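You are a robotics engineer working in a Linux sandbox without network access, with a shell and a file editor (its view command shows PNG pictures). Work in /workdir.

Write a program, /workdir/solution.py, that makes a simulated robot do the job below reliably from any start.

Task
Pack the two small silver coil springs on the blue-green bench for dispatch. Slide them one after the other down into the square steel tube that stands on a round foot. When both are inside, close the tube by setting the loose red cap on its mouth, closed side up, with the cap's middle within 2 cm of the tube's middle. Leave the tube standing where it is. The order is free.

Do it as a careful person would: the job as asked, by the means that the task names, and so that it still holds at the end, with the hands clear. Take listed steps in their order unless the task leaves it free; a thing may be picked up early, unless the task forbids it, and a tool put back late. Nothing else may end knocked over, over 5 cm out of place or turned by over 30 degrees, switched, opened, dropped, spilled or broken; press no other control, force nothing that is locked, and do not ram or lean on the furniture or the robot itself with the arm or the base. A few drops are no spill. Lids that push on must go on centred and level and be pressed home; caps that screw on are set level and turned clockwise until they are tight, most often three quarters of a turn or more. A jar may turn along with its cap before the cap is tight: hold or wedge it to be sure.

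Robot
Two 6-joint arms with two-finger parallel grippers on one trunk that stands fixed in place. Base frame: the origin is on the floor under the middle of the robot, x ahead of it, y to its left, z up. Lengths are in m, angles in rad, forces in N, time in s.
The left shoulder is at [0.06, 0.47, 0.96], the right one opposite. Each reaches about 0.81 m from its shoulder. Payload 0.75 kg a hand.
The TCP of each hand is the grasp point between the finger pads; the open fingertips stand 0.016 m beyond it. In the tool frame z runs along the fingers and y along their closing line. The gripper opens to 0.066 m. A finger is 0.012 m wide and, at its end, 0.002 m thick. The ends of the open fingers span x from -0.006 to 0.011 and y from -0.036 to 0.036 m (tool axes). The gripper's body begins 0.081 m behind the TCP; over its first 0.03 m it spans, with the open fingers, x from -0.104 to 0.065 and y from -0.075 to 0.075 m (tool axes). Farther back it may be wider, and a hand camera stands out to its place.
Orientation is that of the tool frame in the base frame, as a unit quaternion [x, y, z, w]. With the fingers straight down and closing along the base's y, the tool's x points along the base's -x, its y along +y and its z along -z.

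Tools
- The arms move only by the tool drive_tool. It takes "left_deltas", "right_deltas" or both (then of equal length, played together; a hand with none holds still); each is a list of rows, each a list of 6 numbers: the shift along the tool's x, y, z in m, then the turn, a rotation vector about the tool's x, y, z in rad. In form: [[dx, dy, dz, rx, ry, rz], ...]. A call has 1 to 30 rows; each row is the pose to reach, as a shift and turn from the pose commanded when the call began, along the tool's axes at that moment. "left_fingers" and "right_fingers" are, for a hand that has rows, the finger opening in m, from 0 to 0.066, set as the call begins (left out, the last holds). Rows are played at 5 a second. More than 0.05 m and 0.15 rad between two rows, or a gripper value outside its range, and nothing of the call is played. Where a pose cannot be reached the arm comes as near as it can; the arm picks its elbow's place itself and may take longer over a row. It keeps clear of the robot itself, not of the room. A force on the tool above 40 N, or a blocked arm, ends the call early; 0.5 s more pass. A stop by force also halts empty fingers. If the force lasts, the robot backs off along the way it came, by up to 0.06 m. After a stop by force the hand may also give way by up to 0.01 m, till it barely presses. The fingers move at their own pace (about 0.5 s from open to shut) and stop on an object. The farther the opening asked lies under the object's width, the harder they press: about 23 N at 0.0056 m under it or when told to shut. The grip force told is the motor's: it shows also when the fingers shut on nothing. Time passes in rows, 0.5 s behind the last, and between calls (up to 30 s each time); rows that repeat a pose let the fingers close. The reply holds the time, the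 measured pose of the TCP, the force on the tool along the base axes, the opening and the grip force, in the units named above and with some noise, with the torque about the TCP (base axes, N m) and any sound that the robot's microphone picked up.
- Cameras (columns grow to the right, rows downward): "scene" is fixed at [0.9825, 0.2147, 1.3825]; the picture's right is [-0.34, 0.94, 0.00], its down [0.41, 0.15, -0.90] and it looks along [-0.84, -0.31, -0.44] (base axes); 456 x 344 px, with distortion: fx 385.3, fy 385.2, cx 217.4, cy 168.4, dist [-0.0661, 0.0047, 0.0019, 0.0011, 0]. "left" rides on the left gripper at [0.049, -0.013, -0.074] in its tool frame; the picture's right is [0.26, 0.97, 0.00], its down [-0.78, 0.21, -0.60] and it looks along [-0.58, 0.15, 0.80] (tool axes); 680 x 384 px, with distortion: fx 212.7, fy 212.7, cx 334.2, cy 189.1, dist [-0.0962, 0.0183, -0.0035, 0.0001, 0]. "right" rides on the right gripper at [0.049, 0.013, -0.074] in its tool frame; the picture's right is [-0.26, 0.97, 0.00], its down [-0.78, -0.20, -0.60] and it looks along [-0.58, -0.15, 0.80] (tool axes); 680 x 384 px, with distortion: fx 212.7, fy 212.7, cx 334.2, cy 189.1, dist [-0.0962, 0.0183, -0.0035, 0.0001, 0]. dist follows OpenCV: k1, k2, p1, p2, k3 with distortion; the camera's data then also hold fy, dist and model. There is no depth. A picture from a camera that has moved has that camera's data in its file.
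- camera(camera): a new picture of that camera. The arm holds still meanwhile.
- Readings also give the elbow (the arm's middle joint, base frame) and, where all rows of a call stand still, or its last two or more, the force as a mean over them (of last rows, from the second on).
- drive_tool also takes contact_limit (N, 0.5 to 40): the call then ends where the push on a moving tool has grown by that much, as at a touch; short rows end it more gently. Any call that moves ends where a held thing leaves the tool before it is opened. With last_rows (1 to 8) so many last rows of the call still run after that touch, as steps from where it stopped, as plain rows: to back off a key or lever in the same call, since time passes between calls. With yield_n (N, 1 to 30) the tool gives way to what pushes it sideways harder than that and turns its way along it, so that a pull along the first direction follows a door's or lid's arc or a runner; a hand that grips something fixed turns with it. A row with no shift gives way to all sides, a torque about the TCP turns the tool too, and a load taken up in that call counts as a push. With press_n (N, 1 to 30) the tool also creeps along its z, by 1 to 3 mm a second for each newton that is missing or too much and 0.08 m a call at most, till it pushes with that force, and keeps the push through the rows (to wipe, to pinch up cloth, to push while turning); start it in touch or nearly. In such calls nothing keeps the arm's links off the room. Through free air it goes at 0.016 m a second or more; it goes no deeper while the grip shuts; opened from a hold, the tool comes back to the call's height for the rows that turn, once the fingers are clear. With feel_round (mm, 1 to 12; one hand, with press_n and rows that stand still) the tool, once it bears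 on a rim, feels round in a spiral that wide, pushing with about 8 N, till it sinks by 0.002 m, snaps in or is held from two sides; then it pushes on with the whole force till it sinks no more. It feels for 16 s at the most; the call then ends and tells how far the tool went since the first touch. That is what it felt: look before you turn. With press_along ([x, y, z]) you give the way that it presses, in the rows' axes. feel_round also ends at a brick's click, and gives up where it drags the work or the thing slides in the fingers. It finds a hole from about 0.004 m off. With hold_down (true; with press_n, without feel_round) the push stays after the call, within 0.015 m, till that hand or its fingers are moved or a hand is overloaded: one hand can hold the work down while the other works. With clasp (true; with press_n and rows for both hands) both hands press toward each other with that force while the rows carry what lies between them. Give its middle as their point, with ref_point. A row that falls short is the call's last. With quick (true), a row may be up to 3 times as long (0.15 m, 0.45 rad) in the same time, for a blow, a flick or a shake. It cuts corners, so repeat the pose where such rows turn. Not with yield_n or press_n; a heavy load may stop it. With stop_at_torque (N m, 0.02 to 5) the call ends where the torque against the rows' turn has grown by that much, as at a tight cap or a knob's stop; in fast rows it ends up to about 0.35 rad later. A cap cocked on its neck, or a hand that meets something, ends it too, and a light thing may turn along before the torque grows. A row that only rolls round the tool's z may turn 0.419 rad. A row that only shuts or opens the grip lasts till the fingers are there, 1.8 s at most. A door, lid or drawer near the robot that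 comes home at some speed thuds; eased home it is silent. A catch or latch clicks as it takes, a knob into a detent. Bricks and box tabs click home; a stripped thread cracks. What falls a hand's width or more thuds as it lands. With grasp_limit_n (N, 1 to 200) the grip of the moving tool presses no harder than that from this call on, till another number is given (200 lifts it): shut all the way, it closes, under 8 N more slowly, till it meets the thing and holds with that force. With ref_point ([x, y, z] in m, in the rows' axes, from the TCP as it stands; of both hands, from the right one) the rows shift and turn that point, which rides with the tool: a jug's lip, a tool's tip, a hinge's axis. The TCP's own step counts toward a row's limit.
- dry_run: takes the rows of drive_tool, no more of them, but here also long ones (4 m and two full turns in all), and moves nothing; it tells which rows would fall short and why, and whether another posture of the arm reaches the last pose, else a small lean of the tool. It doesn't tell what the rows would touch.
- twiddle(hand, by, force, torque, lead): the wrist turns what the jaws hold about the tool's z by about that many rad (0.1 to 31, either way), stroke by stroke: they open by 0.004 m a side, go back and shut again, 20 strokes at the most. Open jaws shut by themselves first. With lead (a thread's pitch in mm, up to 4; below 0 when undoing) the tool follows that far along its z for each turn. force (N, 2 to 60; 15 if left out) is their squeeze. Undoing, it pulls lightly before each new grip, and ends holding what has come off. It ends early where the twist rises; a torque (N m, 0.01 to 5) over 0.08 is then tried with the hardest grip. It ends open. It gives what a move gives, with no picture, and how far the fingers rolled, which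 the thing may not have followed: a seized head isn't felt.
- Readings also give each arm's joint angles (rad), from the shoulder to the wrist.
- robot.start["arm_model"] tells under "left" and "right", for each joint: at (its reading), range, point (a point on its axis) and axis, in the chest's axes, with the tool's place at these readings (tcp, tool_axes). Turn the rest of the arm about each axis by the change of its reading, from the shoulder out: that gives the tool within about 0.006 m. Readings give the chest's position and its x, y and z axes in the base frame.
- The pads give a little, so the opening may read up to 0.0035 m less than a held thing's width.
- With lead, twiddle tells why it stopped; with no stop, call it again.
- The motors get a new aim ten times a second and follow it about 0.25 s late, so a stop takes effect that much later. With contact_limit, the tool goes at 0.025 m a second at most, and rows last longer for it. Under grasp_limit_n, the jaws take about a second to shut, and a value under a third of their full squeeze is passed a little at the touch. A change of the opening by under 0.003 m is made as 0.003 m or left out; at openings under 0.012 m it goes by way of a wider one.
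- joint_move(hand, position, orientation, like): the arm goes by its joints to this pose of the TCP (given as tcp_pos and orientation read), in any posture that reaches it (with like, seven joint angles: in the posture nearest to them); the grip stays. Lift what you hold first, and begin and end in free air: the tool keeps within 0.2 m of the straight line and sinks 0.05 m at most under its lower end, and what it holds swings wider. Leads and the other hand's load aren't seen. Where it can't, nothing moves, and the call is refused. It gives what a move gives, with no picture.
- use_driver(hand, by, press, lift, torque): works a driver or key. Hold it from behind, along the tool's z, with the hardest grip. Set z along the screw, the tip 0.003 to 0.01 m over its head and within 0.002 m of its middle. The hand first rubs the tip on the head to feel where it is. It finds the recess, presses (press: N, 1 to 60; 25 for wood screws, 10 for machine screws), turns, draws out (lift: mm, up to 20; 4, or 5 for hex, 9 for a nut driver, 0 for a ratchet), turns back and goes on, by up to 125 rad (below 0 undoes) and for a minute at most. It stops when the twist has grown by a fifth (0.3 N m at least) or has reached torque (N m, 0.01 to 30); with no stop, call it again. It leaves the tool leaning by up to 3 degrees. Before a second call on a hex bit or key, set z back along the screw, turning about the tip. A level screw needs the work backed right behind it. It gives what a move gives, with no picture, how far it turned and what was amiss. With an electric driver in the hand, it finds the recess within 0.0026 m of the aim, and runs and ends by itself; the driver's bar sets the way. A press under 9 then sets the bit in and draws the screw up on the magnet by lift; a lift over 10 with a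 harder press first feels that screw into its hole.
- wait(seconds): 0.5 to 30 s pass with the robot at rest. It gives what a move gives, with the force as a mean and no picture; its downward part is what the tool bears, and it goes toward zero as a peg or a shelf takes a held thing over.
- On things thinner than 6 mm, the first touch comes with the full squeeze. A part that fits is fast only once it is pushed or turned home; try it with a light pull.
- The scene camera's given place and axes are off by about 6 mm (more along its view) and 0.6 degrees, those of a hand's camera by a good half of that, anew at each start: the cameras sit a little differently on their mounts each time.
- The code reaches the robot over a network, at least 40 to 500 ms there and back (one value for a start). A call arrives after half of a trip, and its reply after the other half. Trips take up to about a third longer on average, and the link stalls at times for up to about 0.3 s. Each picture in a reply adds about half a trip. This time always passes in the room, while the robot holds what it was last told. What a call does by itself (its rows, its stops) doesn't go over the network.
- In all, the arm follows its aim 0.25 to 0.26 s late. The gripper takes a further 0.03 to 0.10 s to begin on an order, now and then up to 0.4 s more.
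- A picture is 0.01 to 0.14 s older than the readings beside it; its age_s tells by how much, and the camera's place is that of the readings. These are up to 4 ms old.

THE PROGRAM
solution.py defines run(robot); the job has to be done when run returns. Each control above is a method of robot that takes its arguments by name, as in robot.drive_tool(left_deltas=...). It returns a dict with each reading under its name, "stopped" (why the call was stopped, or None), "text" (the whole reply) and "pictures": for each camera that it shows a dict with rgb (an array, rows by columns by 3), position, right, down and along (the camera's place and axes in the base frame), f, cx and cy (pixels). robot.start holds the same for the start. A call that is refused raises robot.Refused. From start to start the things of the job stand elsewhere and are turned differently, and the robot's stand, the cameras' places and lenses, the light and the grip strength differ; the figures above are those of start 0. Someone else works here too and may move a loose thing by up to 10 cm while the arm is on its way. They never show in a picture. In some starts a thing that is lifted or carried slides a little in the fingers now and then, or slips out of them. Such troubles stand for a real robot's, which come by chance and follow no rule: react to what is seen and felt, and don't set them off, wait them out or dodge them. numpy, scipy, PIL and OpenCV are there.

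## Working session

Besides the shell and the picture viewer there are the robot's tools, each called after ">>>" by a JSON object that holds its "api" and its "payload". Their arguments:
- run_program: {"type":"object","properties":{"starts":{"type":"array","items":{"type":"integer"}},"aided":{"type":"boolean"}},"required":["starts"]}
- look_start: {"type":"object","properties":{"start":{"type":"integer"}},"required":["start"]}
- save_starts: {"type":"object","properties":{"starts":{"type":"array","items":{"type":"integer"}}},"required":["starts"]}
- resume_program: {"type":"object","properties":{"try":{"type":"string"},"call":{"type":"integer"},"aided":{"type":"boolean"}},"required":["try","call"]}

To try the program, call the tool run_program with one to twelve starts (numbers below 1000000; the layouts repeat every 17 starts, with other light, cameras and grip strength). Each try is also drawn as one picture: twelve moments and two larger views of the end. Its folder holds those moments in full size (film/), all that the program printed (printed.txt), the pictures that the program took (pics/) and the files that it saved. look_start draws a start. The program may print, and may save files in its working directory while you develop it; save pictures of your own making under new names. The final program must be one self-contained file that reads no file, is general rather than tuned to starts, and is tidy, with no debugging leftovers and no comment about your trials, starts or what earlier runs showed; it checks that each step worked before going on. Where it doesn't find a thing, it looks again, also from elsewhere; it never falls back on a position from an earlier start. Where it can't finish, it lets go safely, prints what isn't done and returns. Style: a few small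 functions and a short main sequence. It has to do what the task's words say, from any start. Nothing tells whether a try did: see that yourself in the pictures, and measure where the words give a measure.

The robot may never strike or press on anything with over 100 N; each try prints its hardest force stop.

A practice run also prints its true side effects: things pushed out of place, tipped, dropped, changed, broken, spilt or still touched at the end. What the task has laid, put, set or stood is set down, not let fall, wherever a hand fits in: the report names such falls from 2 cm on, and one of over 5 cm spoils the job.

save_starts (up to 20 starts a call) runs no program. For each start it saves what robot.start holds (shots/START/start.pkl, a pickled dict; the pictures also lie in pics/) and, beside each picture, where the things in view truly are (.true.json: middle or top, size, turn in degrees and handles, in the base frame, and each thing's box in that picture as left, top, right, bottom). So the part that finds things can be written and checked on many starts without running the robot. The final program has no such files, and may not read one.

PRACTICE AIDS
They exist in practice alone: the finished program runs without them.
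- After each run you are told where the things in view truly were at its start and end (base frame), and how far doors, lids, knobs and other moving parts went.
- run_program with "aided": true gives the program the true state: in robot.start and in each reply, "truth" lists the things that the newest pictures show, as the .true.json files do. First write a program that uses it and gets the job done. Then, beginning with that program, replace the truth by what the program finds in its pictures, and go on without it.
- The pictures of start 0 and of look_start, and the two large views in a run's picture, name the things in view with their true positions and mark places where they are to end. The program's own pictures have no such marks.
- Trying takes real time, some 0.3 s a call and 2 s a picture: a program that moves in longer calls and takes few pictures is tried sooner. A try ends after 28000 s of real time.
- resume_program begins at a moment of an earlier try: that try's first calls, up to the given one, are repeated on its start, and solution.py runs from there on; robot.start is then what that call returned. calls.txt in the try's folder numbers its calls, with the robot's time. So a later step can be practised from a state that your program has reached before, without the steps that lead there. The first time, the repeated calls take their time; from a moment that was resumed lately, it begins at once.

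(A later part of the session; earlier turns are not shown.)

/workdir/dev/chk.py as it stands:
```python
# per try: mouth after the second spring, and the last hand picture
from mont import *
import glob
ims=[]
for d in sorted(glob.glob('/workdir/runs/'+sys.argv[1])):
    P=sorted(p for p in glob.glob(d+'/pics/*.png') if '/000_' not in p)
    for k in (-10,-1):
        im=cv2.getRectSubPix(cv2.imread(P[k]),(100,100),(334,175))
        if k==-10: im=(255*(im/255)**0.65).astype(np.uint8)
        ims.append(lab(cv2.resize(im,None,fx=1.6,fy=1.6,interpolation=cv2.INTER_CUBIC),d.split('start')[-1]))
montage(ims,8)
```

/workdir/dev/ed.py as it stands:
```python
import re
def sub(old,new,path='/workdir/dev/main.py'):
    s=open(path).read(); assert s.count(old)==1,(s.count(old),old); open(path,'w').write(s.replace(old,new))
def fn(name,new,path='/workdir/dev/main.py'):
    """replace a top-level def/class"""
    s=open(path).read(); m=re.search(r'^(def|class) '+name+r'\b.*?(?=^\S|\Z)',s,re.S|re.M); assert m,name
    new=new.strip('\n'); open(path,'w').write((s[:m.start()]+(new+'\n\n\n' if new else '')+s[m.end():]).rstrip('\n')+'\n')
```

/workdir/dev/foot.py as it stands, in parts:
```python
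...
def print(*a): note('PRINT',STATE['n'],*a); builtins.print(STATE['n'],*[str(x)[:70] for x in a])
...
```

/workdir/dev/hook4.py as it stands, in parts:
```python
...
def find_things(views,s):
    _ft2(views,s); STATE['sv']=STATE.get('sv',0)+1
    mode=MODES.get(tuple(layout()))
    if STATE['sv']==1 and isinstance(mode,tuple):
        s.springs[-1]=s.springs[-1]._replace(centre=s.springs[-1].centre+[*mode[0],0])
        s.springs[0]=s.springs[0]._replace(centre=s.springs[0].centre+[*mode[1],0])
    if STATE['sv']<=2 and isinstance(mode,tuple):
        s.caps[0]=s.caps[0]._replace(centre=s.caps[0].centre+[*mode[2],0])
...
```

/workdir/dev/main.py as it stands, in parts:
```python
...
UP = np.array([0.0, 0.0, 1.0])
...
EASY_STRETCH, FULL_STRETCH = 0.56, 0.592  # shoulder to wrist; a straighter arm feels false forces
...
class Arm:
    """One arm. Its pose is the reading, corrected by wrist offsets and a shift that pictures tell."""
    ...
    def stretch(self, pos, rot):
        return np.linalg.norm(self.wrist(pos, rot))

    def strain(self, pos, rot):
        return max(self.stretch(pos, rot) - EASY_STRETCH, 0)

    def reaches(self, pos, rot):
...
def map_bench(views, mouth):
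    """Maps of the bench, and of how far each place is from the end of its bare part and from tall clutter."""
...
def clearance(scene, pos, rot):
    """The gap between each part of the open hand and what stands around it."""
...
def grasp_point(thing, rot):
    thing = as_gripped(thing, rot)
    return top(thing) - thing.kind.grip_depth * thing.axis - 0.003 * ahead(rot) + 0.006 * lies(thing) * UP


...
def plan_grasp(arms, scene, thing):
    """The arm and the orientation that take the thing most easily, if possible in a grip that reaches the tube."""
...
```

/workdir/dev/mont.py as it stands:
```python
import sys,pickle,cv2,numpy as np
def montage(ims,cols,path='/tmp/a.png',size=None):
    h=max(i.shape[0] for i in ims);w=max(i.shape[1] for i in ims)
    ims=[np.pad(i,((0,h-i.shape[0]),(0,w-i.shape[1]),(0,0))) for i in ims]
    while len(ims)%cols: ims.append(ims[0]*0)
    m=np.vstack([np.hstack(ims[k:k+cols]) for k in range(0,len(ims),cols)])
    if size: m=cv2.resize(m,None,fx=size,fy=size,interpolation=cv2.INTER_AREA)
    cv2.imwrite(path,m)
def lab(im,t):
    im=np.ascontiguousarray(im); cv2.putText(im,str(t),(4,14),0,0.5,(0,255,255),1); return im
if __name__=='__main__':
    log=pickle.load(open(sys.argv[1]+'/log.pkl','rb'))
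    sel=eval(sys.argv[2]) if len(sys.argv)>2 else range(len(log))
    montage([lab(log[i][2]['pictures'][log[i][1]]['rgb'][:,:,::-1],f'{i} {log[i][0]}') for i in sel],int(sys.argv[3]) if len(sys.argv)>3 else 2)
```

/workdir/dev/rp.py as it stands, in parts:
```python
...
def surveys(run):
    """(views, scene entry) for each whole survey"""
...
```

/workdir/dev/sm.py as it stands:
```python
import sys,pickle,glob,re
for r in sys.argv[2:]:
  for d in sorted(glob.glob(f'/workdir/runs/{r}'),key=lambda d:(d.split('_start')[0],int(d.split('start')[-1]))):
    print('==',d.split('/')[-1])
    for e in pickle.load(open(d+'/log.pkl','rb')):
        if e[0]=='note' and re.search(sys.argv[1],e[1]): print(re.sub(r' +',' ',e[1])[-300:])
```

```bash
cd /workdir/dev; python3 sm.py 'plan (spring|cap)' '01[258]_*' '022_*' | awk '/==/{r=$2} /plan/{if($9>0.57||$5>=47) print r,$2,$3,"pitch",$5,"stretch",$9,"gap",$11}'; cat > p1.py <<'E'
from rp import *
old=Arm.strain
def steep(self,pos,rot):
    s=self.stretch(pos,rot); return max(s-EASY_STRETCH,0)+K*max(s-0.578,0)
for r in sys.argv[1:]:
    S,e=list(surveys(r))[0]; sc=SimpleNamespace(mouth=e[2],packed=0); sc.bench,sc.bare,sc.clutter=map_bench(S,e[2]); find_things(S,sc)
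    arms=[S[0].arm,S[-1].arm]; t=sc.springs[0]; sc.springs=[]; s=r
    for K in (0,1.5,3):
        Arm.strain=steep; a,rot=plan_grasp(arms,sc,t); p=grasp_point(t,rot)
        s+=' | %s pitch %.0f st %.3f gap %.0f'%(a.side[0],np.degrees(np.arccos(-rot.apply(UP)[2])),a.stretch(p,rot),1000*clearance(sc,p,rot).min())
    print(s)
E
python3 p1.py 022_start518 022_start515 018_start416 018_start311 022_start512 022_start519 022_start517
```

```text
012_start209 spring right pitch 44 stretch 0.571 gap 31
012_start211 spring left pitch 44 stretch 0.587 gap 31
015_start308 spring left pitch 44 stretch 0.590 gap 31
015_start310 spring left pitch 53 stretch 0.574 gap 8
015_start311 spring right pitch 44 stretch 0.588 gap 31
018_start311 spring right pitch 44 stretch 0.584 gap 31
018_start403 spring right pitch 47 stretch 0.558 gap 3
018_start412 spring left pitch 53 stretch 0.567 gap 8
018_start416 spring right pitch 44 stretch 0.587 gap 31
018_start427 spring left pitch 44 stretch 0.588 gap 31
022_start512 spring left pitch 44 stretch 0.589 gap 31
022_start514 spring left pitch 53 stretch 0.570 gap 8
022_start515 spring right pitch 44 stretch 0.584 gap 31
022_start517 spring left pitch 44 stretch 0.589 gap 31
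022_start518 spring right pitch 44 stretch 0.591 gap 31
022_start518 | r pitch 44 st 0.591 gap 31 | r pitch 50 st 0.576 gap 15 | r pitch 50 st 0.576 gap 15
022_start515 | r pitch 44 st 0.584 gap 31 | r pitch 47 st 0.576 gap 23 | r pitch 47 st 0.576 gap 23
018_start416 | r pitch 44 st 0.587 gap 31 | r pitch 47 st 0.579 gap 23 | r pitch 47 st 0.579 gap 23
018_start311 | r pitch 44 st 0.579 gap 31 | r pitch 44 st 0.579 gap 31 | r pitch 44 st 0.579 gap 31
022_start512 | l pitch 47 st 0.588 gap 23 | l pitch 50 st 0.580 gap 15 | l pitch 53 st 0.573 gap 8
022_start519 | r pitch 41 st 0.555 gap 38 | r pitch 41 st 0.555 gap 38 | r pitch 41 st 0.555 gap 38
022_start517 | l pitch 44 st 0.587 gap 31 | l pitch 50 st 0.565 gap 14 | l pitch 50 st 0.565 gap 14
```

```bash
cd /workdir/dev; python3 - <<'E'
from ed import *
sub('''        return max(self.stretch(pos, rot) - EASY_STRETCH, 0)
''','''        """How far the arm is stretched beyond ease; the last part counts more."""
        excess = max(self.stretch(pos, rot) - EASY_STRETCH, 0)
        return excess + 1.5 * max(excess - 0.018, 0)
''')
E
cp main.py main_v6.py; cp main.py ../solution.py; awk 'length>120' main.py; cd ..; python3 -c "import solution"; python3 -m pyflakes solution.py 2>&1 | head -3; python3 -c "print([(n,n%17) for n in range(597,621)])"
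```

```text
python3.13: No module named pyflakes
[(597, 2), (598, 3), (599, 4), (600, 5), (601, 6), (602, 7), (603, 8), (604, 9), (605, 10), (606, 11), (607, 12), (608, 13), (609, 14), (610, 15), (611, 16), (612, 0), (613, 1), (614, 2), (615, 3), (616, 4), (617, 5), (618, 6), (619, 7), (620, 8)]
```

>>> {"api": "run_program", "payload": {"starts": [597,598,599,600,601,602,603,604,605,606,607,608]}}

```text
start 597: the program ran to its end; ended at 262 s after 137 calls; force stops 0; side effects: none; picture: runs/023_start597/film.png
truly, at the start (base frame, m): medium coil spring middle [0.33, 0.166, 0.87], turned 71.0 degrees; rod pot middle [0.393, -0.02, 0.91], turned -41.0 degrees; medium coil spring middle [0.607, 0.014, 0.87], turned 153.0 degrees; lid middle [0.43, 0.09, 0.861], turned 0.0 degrees; empty small spool middle [0.455, 0.28, 0.9], turned -134.0 degrees; empty small spool middle [0.57, 0.28, 0.9], turned -167.0 degrees
truly, at the end (base frame, m): rod pot middle [0.393, -0.02, 0.91], turned -41.0 degrees; lid middle [0.392, -0.019, 0.981], turned -6.0 degrees; small wire spool middle [0.42, 0.555, 1.027], turned 102.0 degrees; hand winder supply pin middle [0.42, 0.555, 0.963], turned to 0.0 degrees (shut 0.0, open 360.0); empty small spool middle [0.455, 0.28, 0.9], turned -134.0 degrees; empty small spool middle [0.57, 0.28, 0.9], turned -167.0 degrees
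truly, parts that move: hand winder supply pin turns from 0 (shut) to 360 (open) degrees: 0 at the start, 0 to 0 on the way, 0 at the end; hand winder crank handle turns from 0 (shut) to 360 (open) degrees: 0 at the start, 0 to 0 on the way, 0 at the end

start 598: the program ran to its end; ended at 288 s after 142 calls; force stops 0; side effects: none; picture: runs/023_start598/film.png
truly, at the start (base frame, m): medium coil spring middle [0.332, 0.101, 0.87], turned 29.0 degrees; rod pot middle [0.364, -0.104, 0.91], turned 158.0 degrees; medium coil spring middle [0.587, -0.037, 0.87], turned 121.0 degrees; lid middle [0.43, -0.01, 0.861], turned 0.0 degrees; small wire spool middle [0.42, 0.455, 1.027], turned 102.0 degrees; hand winder supply pin middle [0.42, 0.455, 0.963], turned to 0.0 degrees (shut 0.0, open 360.0); hand winder reset button middle [0.55, 0.355, 0.91], slid to -0.0 (shut 0.0, open 0.004); hand winder take-up pin middle [0.62, 0.455, 0.964], turned to 0.0 degrees (shut 0.0, open 360.0); empty small spool middle [0.455, 0.18, 0.9], turned -134.0 degrees
truly, at the end (base frame, m): rod pot middle [0.364, -0.104, 0.91], turned 158.0 degrees; lid middle [0.364, -0.103, 0.981], turned -7.0 degrees; small wire spool middle [0.42, 0.455, 1.027], turned 102.0 degrees; hand winder supply pin middle [0.42, 0.455, 0.963], turned to 0.0 degrees (shut 0.0, open 360.0); empty small spool middle [0.455, 0.18, 0.9], turned -134.0 degrees; hand winder reset button middle [0.55, 0.355, 0.91], slid to -0.0 (shut 0.0, open 0.004); hand winder take-up pin middle [0.62, 0.455, 0.964], turned to 0.0 degrees (shut 0.0, open 360.0); empty small spool middle [0.57, 0.18, 0.9], turned -167.0 degrees
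truly, parts that move: hand winder supply pin turns from 0 (shut) to 360 (open) degrees: 0 at the start, 0 to 0 on the way, 0 at the end; hand winder reset button slides from 0 (shut) to 4 (open) mm: -0 at the start, -0 to -0 on the way, -0 at the end; hand winder take-up pin turns from 0 (shut) to 360 (open) degrees: 0 at the start, 0 to 0 on the way, 0 at the end; hand winder crank handle turns from 0 (shut) to 360 (open) degrees: 0 at the start, 0 to 0 on the way, 0 at the end; setter bench shims drawer slides from 0 (shut) to 392 (open) mm: 0 at the start, 0 to 0 on the way, 0 at the end

start 599: the program ran to its end; ended at 432 s after 202 calls; force stops 0; side effects: none; picture: runs/023_start599/film.png
truly, at the start (base frame, m): medium coil spring middle [0.469, 0.071, 0.87], turned -156.0 degrees; rod pot middle [0.47, -0.104, 0.91], turned -114.0 degrees; medium coil spring middle [0.563, -0.051, 0.87], turned 101.0 degrees; lid middle [0.48, -0.01, 0.861], turned 0.0 degrees; empty small spool middle [0.505, 0.18, 0.9], turned -134.0 degrees; small wire spool middle [0.47, 0.455, 1.027], turned 102.0 degrees; empty small spool middle [0.62, 0.18, 0.9], turned -167.0 degrees
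truly, at the end (base frame, m): rod pot middle [0.47, -0.104, 0.91], turned -114.0 degrees; medium coil spring middle [0.471, -0.106, 0.924], turned 116.0 degrees; lid middle [0.469, -0.105, 0.981], turned 20.0 degrees; small wire spool middle [0.47, 0.455, 1.027], turned 102.0 degrees; hand winder supply pin middle [0.47, 0.455, 0.963], turned to 0.0 degrees (shut 0.0, open 360.0); empty small spool middle [0.505, 0.18, 0.9], turned -134.0 degrees; hand winder reset button middle [0.6, 0.355, 0.91], slid to -0.0 (shut 0.0, open 0.004)
truly, parts that move: hand winder supply pin turns from 0 (shut) to 360 (open) degrees: 0 at the start, 0 to 0 on the way, 0 at the end; hand winder reset button slides from 0 (shut) to 4 (open) mm: -0 at the start, -0 to -0 on the way, -0 at the end; hand winder crank handle turns from 0 (shut) to 360 (open) degrees: 0 at the start, 0 to 0 on the way, 0 at the end; hand winder take-up pin turns from 0 (shut) to 360 (open) degrees: 0 at the start, 0 to 0 on the way, 0 at the end
Trying again: there is no room to reach the tube in this grip
Looking again: there is no room to reach the tube in this grip

start 600: the program ran to its end; ended at 328 s after 142 calls; force stops 0; side effects: none; picture: runs/023_start600/film.png
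truly, at the start (base frame, m): medium coil spring middle [0.435, 0.048, 0.87], turned -178.0 degrees; rod pot middle [0.438, -0.057, 0.91], turned -111.0 degrees; medium coil spring middle [0.665, -0.108, 0.87], turned -35.0 degrees; lid middle [0.53, -0.01, 0.861], turned 0.0 degrees; empty small spool middle [0.555, 0.18, 0.9], turned -134.0 degrees
truly, at the end (base frame, m): rod pot middle [0.438, -0.057, 0.91], turned -111.0 degrees; lid middle [0.439, -0.057, 0.981], turned 2.0 degrees; small wire spool middle [0.52, 0.455, 1.027], turned 102.0 degrees; hand winder supply pin middle [0.52, 0.455, 0.963], turned to 0.0 degrees (shut 0.0, open 360.0); empty small spool middle [0.555, 0.18, 0.9], turned -134.0 degrees
truly, parts that move: hand winder supply pin turns from 0 (shut) to 360 (open) degrees: 0 at the start, 0 to 0 on the way, 0 at the end; hand winder reset button slides from 0 (shut) to 4 (open) mm: -0 at the start, -0 to -0 on the way, -0 at the end; hand winder crank handle turns from 0 (shut) to 360 (open) degrees: 0 at the start, 0 to 0 on the way, 0 at the end; hand winder take-up pin turns from 0 (shut) to 360 (open) degrees: 0 at the start, 0 to 0 on the way, 0 at the end; setter bench shims drawer slides from 0 (shut) to 392 (open) mm: 0 at the start, 0 to 0 on the way, 0 at the end

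start 601: the program ran to its end; ended at 270 s after 140 calls; force stops 0; side effects: none; picture: runs/023_start601/film.png
truly, at the start (base frame, m): medium coil spring middle [0.376, 0.202, 0.87], turned -175.0 degrees; rod pot middle [0.42, -0.063, 0.91], turned 37.0 degrees; medium coil spring middle [0.55, 0.019, 0.87], turned 77.0 degrees; lid middle [0.48, 0.04, 0.861], turned 0.0 degrees; empty small spool middle [0.505, 0.23, 0.9], turned -134.0 degrees
truly, at the end (base frame, m): rod pot middle [0.42, -0.063, 0.91], turned 37.0 degrees; lid middle [0.42, -0.064, 0.981], turned -8.0 degrees; small wire spool middle [0.47, 0.505, 1.027], turned 102.0 degrees; hand winder supply pin middle [0.47, 0.505, 0.963], turned to 0.0 degrees (shut 0.0, open 360.0); empty small spool middle [0.505, 0.23, 0.9], turned -134.0 degrees; hand winder reset button middle [0.6, 0.405, 0.91], slid to -0.0 (shut 0.0, open 0.004)
truly, parts that move: hand winder supply pin turns from 0 (shut) to 360 (open) degrees: 0 at the start, 0 to 0 on the way, 0 at the end; hand winder reset button slides from 0 (shut) to 4 (open) mm: -0 at the start, -0 to -0 on the way, -0 at the end; hand winder crank handle turns from 0 (shut) to 360 (open) degrees: 0 at the start, 0 to 0 on the way, 0 at the end; setter bench shims drawer slides from 0 (shut) to 392 (open) mm: 0 at the start, 0 to 0 on the way, 0 at the end

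start 602: the program ran to its end; ended at 252 s after 139 calls; force stops 0; side effects: none; picture: runs/023_start602/film.png
truly, at the start (base frame, m): medium coil spring middle [0.504, 0.144, 0.87], turned -109.0 degrees; rod pot middle [0.436, -0.024, 0.91], turned -13.0 degrees; medium coil spring middle [0.609, 0.012, 0.87], turned -114.0 degrees; lid middle [0.53, 0.09, 0.861], turned 0.0 degrees; empty small spool middle [0.555, 0.28, 0.9], turned -134.0 degrees
truly, at the end (base frame, m): rod pot middle [0.436, -0.023, 0.91], turned -13.0 degrees; lid middle [0.437, -0.023, 0.981], turned -14.0 degrees; small wire spool middle [0.52, 0.555, 1.027], turned 102.0 degrees; hand winder supply pin middle [0.52, 0.555, 0.963], turned to 0.0 degrees (shut 0.0, open 360.0); empty small spool middle [0.555, 0.28, 0.9], turned -134.0 degrees
truly, parts that move: hand winder supply pin turns from 0 (shut) to 360 (open) degrees: 0 at the start, 0 to 0 on the way, 0 at the end; hand winder reset button slides from 0 (shut) to 4 (open) mm: -0 at the start, -0 to -0 on the way, -0 at the end; hand winder crank handle turns from 0 (shut) to 360 (open) degrees: 0 at the start, 0 to 0 on the way, 0 at the end; setter bench shims drawer slides from 0 (shut) to 392 (open) mm: 0 at the start, 0 to 0 on the way, 0 at the end

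start 603: the program ran to its end; ended at 284 s after 149 calls; force stops 0; side effects: none; picture: runs/023_start603/film.png
truly, at the start (base frame, m): medium coil spring middle [0.477, 0.121, 0.87], turned -140.0 degrees; rod pot middle [0.374, -0.02, 0.91], turned -13.0 degrees; medium coil spring middle [0.637, -0.042, 0.87], turned 12.0 degrees; lid middle [0.48, 0.04, 0.861], turned 0.0 degrees; empty small spool middle [0.505, 0.23, 0.9], turned -134.0 degrees
truly, at the end (base frame, m): rod pot middle [0.374, -0.02, 0.91], turned -13.0 degrees; lid middle [0.375, -0.02, 0.981], turned -19.0 degrees; small wire spool middle [0.47, 0.505, 1.027], turned 102.0 degrees; hand winder supply pin middle [0.47, 0.505, 0.963], turned to 0.0 degrees (shut 0.0, open 360.0); empty small spool middle [0.505, 0.23, 0.9], turned -134.0 degrees; hand winder reset button middle [0.6, 0.405, 0.91], slid to -0.0 (shut 0.0, open 0.004)
truly, parts that move: hand winder supply pin turns from 0 (shut) to 360 (open) degrees: 0 at the start, 0 to 0 on the way, 0 at the end; hand winder reset button slides from 0 (shut) to 4 (open) mm: -0 at the start, -0 to -0 on the way, -0 at the end; hand winder crank handle turns from 0 (shut) to 360 (open) degrees: 0 at the start, 0 to 0 on the way, 0 at the end; setter bench shims drawer slides from 0 (shut) to 392 (open) mm: 0 at the start, 0 to 0 on the way, 0 at the end

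start 604: the program ran to its end; ended at 295 s after 147 calls; force stops 0; side effects: none; picture: runs/023_start604/film.png
truly, at the start (base frame, m): medium coil spring middle [0.399, 0.039, 0.87], turned 151.0 degrees; rod pot middle [0.37, -0.063, 0.91], turned -179.0 degrees; medium coil spring middle [0.598, -0.069, 0.87], turned 99.0 degrees; lid middle [0.48, 0.04, 0.861], turned 0.0 degrees; empty small spool middle [0.505, 0.23, 0.9], turned -134.0 degrees
truly, at the end (base frame, m): rod pot middle [0.37, -0.062, 0.91], turned -179.0 degrees; lid middle [0.369, -0.062, 0.981], turned -6.0 degrees; small wire spool middle [0.47, 0.505, 1.027], turned 102.0 degrees; hand winder supply pin middle [0.47, 0.505, 0.963], turned to 0.0 degrees (shut 0.0, open 360.0); empty small spool middle [0.505, 0.23, 0.9], turned -134.0 degrees; hand winder reset button middle [0.6, 0.405, 0.91], slid to -0.0 (shut 0.0, open 0.004)
truly, parts that move: hand winder supply pin turns from 0 (shut) to 360 (open) degrees: 0 at the start, 0 to 0 on the way, 0 at the end; hand winder reset button slides from 0 (shut) to 4 (open) mm: -0 at the start, -0 to -0 on the way, -0 at the end; hand winder crank handle turns from 0 (shut) to 360 (open) degrees: 0 at the start, 0 to 0 on the way, 0 at the end; setter bench shims drawer slides from 0 (shut) to 392 (open) mm: 0 at the start, 0 to 0 on the way, 0 at the end

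start 605: the program ran to its end; ended at 303 s after 138 calls; force stops 0; side effects: none; picture: runs/023_start605/film.png
truly, at the start (base frame, m): medium coil spring middle [0.293, 0.02, 0.87], turned 176.0 degrees; rod pot middle [0.355, -0.076, 0.91], turned -60.0 degrees; medium coil spring middle [0.465, -0.042, 0.87], turned -73.0 degrees; lid middle [0.43, 0.04, 0.861], turned 0.0 degrees; empty small spool middle [0.455, 0.23, 0.9], turned -134.0 degrees; empty small spool middle [0.57, 0.23, 0.9], turned -167.0 degrees; small wire spool middle [0.42, 0.505, 1.027], turned 102.0 degrees
truly, at the end (base frame, m): rod pot middle [0.355, -0.075, 0.91], turned -60.0 degrees; lid middle [0.356, -0.075, 0.981], turned -11.0 degrees; small wire spool middle [0.42, 0.505, 1.027], turned 102.0 degrees; hand winder supply pin middle [0.42, 0.505, 0.963], turned to 0.0 degrees (shut 0.0, open 360.0); empty small spool middle [0.455, 0.23, 0.9], turned -134.0 degrees; hand winder reset button middle [0.55, 0.405, 0.91], slid to -0.0 (shut 0.0, open 0.004); empty small spool middle [0.57, 0.23, 0.9], turned -167.0 degrees
truly, parts that move: hand winder supply pin turns from 0 (shut) to 360 (open) degrees: 0 at the start, 0 to 0 on the way, 0 at the end; hand winder reset button slides from 0 (shut) to 4 (open) mm: -0 at the start, -0 to -0 on the way, -0 at the end; hand winder crank handle turns from 0 (shut) to 360 (open) degrees: 0 at the start, 0 to 0 on the way, 0 at the end; hand winder take-up pin turns from 0 (shut) to 360 (open) degrees: 0 at the start, 0 to 0 on the way, 0 at the end; setter bench shims drawer slides from 0 (shut) to 392 (open) mm: 0 at the start, 0 to 0 on the way, 0 at the end

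start 606: the program ran to its end; ended at 282 s after 138 calls; force stops 0; side effects: none; picture: runs/023_start606/film.png
truly, at the start (base frame, m): medium coil spring middle [0.347, 0.176, 0.87], turned -92.0 degrees; rod pot middle [0.313, 0.003, 0.91], turned -80.0 degrees; medium coil spring middle [0.499, -0.006, 0.87], turned -35.0 degrees; lid middle [0.43, 0.04, 0.861], turned 0.0 degrees; empty small spool middle [0.455, 0.23, 0.9], turned -134.0 degrees; small wire spool middle [0.42, 0.505, 1.027], turned 102.0 degrees; empty small spool middle [0.57, 0.23, 0.9], turned -167.0 degrees; hand winder supply pin middle [0.42, 0.505, 0.963], turned to 0.0 degrees (shut 0.0, open 360.0); hand winder reset button middle [0.55, 0.405, 0.91], slid to -0.0 (shut 0.0, open 0.004)
truly, at the end (base frame, m): medium coil spring middle [0.314, 0.005, 0.884], turned -107.0 degrees; rod pot middle [0.313, 0.003, 0.91], turned -80.0 degrees; medium coil spring middle [0.312, 0.004, 0.924], turned -49.0 degrees; lid middle [0.313, 0.003, 0.981], turned -18.0 degrees; empty small spool middle [0.455, 0.23, 0.9], turned -134.0 degrees; empty small spool middle [0.57, 0.23, 0.9], turned -167.0 degrees
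truly, parts that move: hand winder supply pin turns from 0 (shut) to 360 (open) degrees: 0 at the start, 0 to 0 on the way, 0 at the end; hand winder reset button slides from 0 (shut) to 4 (open) mm: -0 at the start, -0 to -0 on the way, -0 at the end; hand winder crank handle turns from 0 (shut) to 360 (open) degrees: 0 at the start, 0 to 0 on the way, 0 at the end

start 607: the program ran to its end; ended at 288 s after 141 calls; force stops 0; side effects: none; picture: runs/023_start607/film.png
truly, at the start (base frame, m): medium coil spring middle [0.375, 0.128, 0.87], turned -129.0 degrees; rod pot middle [0.42, -0.062, 0.91], turned 35.0 degrees; medium coil spring middle [0.576, -0.063, 0.87], turned -89.0 degrees; lid middle [0.48, 0.04, 0.861], turned 0.0 degrees; empty small spool middle [0.505, 0.23, 0.9], turned -134.0 degrees
truly, at the end (base frame, m): rod pot middle [0.42, -0.062, 0.91], turned 35.0 degrees; lid middle [0.421, -0.062, 0.981], turned -8.0 degrees; small wire spool middle [0.47, 0.505, 1.027], turned 102.0 degrees; hand winder supply pin middle [0.47, 0.505, 0.963], turned to 0.0 degrees (shut 0.0, open 360.0); empty small spool middle [0.505, 0.23, 0.9], turned -134.0 degrees
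truly, parts that move: hand winder supply pin turns from 0 (shut) to 360 (open) degrees: 0 at the start, 0 to 0 on the way, 0 at the end; hand winder crank handle turns from 0 (shut) to 360 (open) degrees: 0 at the start, 0 to 0 on the way, 0 at the end; hand winder take-up pin turns from 0 (shut) to 360 (open) degrees: 0 at the start, 0 to 0 on the way, 0 at the end; hand winder reset button slides from 0 (shut) to 4 (open) mm: -0 at the start, -0 to -0 on the way, -0 at the end; setter bench shims drawer slides from 0 (shut) to 392 (open) mm: 0 at the start, 0 to 0 on the way, 0 at the end

start 608: the program ran to its end; ended at 269 s after 139 calls; force stops 0; side effects: none; picture: runs/023_start608/film.png
truly, at the start (base frame, m): medium coil spring middle [0.294, 0.061, 0.87], turned 131.0 degrees; rod pot middle [0.358, -0.119, 0.91], turned -104.0 degrees; medium coil spring middle [0.504, -0.006, 0.87], turned 114.0 degrees; lid middle [0.43, -0.01, 0.861], turned 0.0 degrees; empty small spool middle [0.455, 0.18, 0.9], turned -134.0 degrees; empty small spool middle [0.57, 0.18, 0.9], turned -167.0 degrees; small wire spool middle [0.42, 0.455, 1.027], turned 102.0 degrees
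truly, at the end (base frame, m): rod pot middle [0.358, -0.12, 0.91], turned -104.0 degrees; lid middle [0.359, -0.12, 0.981], turned -5.0 degrees; small wire spool middle [0.42, 0.455, 1.027], turned 102.0 degrees; hand winder supply pin middle [0.42, 0.455, 0.963], turned to 0.0 degrees (shut 0.0, open 360.0); empty small spool middle [0.455, 0.18, 0.9], turned -134.0 degrees; hand winder reset button middle [0.55, 0.355, 0.91], slid to -0.0 (shut 0.0, open 0.004); hand winder take-up pin middle [0.62, 0.455, 0.964], turned to 0.0 degrees (shut 0.0, open 360.0); empty small spool middle [0.57, 0.18, 0.9], turned -167.0 degrees
truly, parts that move: hand winder supply pin turns from 0 (shut) to 360 (open) degrees: 0 at the start, 0 to 0 on the way, 0 at the end; hand winder reset button slides from 0 (shut) to 4 (open) mm: -0 at the start, -0 to -0 on the way, -0 at the end; hand winder take-up pin turns from 0 (shut) to 360 (open) degrees: 0 at the start, 0 to 0 on the way, 0 at the end; hand winder crank handle turns from 0 (shut) to 360 (open) degrees: 0 at the start, 0 to 0 on the way, 0 at the end; setter bench shims drawer slides from 0 (shut) to 392 (open) mm: 0 at the start, 0 to 0 on the way, 0 at the end
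```

```bash
cd /workdir/dev; python3 chk.py '023_*'; cp /tmp/a.png /tmp/b.png; python3 - <<'E'
from mont import *
import glob
P=sorted(p for p in glob.glob('/workdir/runs/023_start599/pics/*.png') if '/000_' not in p)
print([p.split('/')[-1][:-4] for p in P])
ims=[lab(cv2.resize(cv2.getRectSubPix(cv2.imread(p),(140,140),(334,175)),None,fx=1.5,fy=1.5,interpolation=cv2.INTER_CUBIC),p.split('/')[-1][:-4]) for p in P[16:34]]
montage(ims,6)
E
```

```text
['007_right', '010_right', '014_right', '017_right', '019_right', '022_right', '024_right', '026_right', '033_left', '035_left', '038_left', '040_left', '043_left', '045_left', '047_left', '050_left', '058_right', '061_right', '063_right', '065_right', '072_right', '074_right', '076_right', '078_right', '082_right', '084_right', '091_right', '100_left', '103_left', '105_left', '107_left', '116_left', '133_left', '135_left', '137_left', '139_left', '142_left', '144_left', '146_left', '148_left', '153_right', '156_right', '159_right', '161_right', '163_right', '166_right', '168_right', '170_right', '176_right', '178_right', '180_right', '182_right', '188_right', '190_right', '192_right', '194_right', '198_right', '200_right', '206_right', '212_right', '214_right', '216_right', '218_right', '224_right', '226_right', '228_right', '230_right', '237_right']
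```

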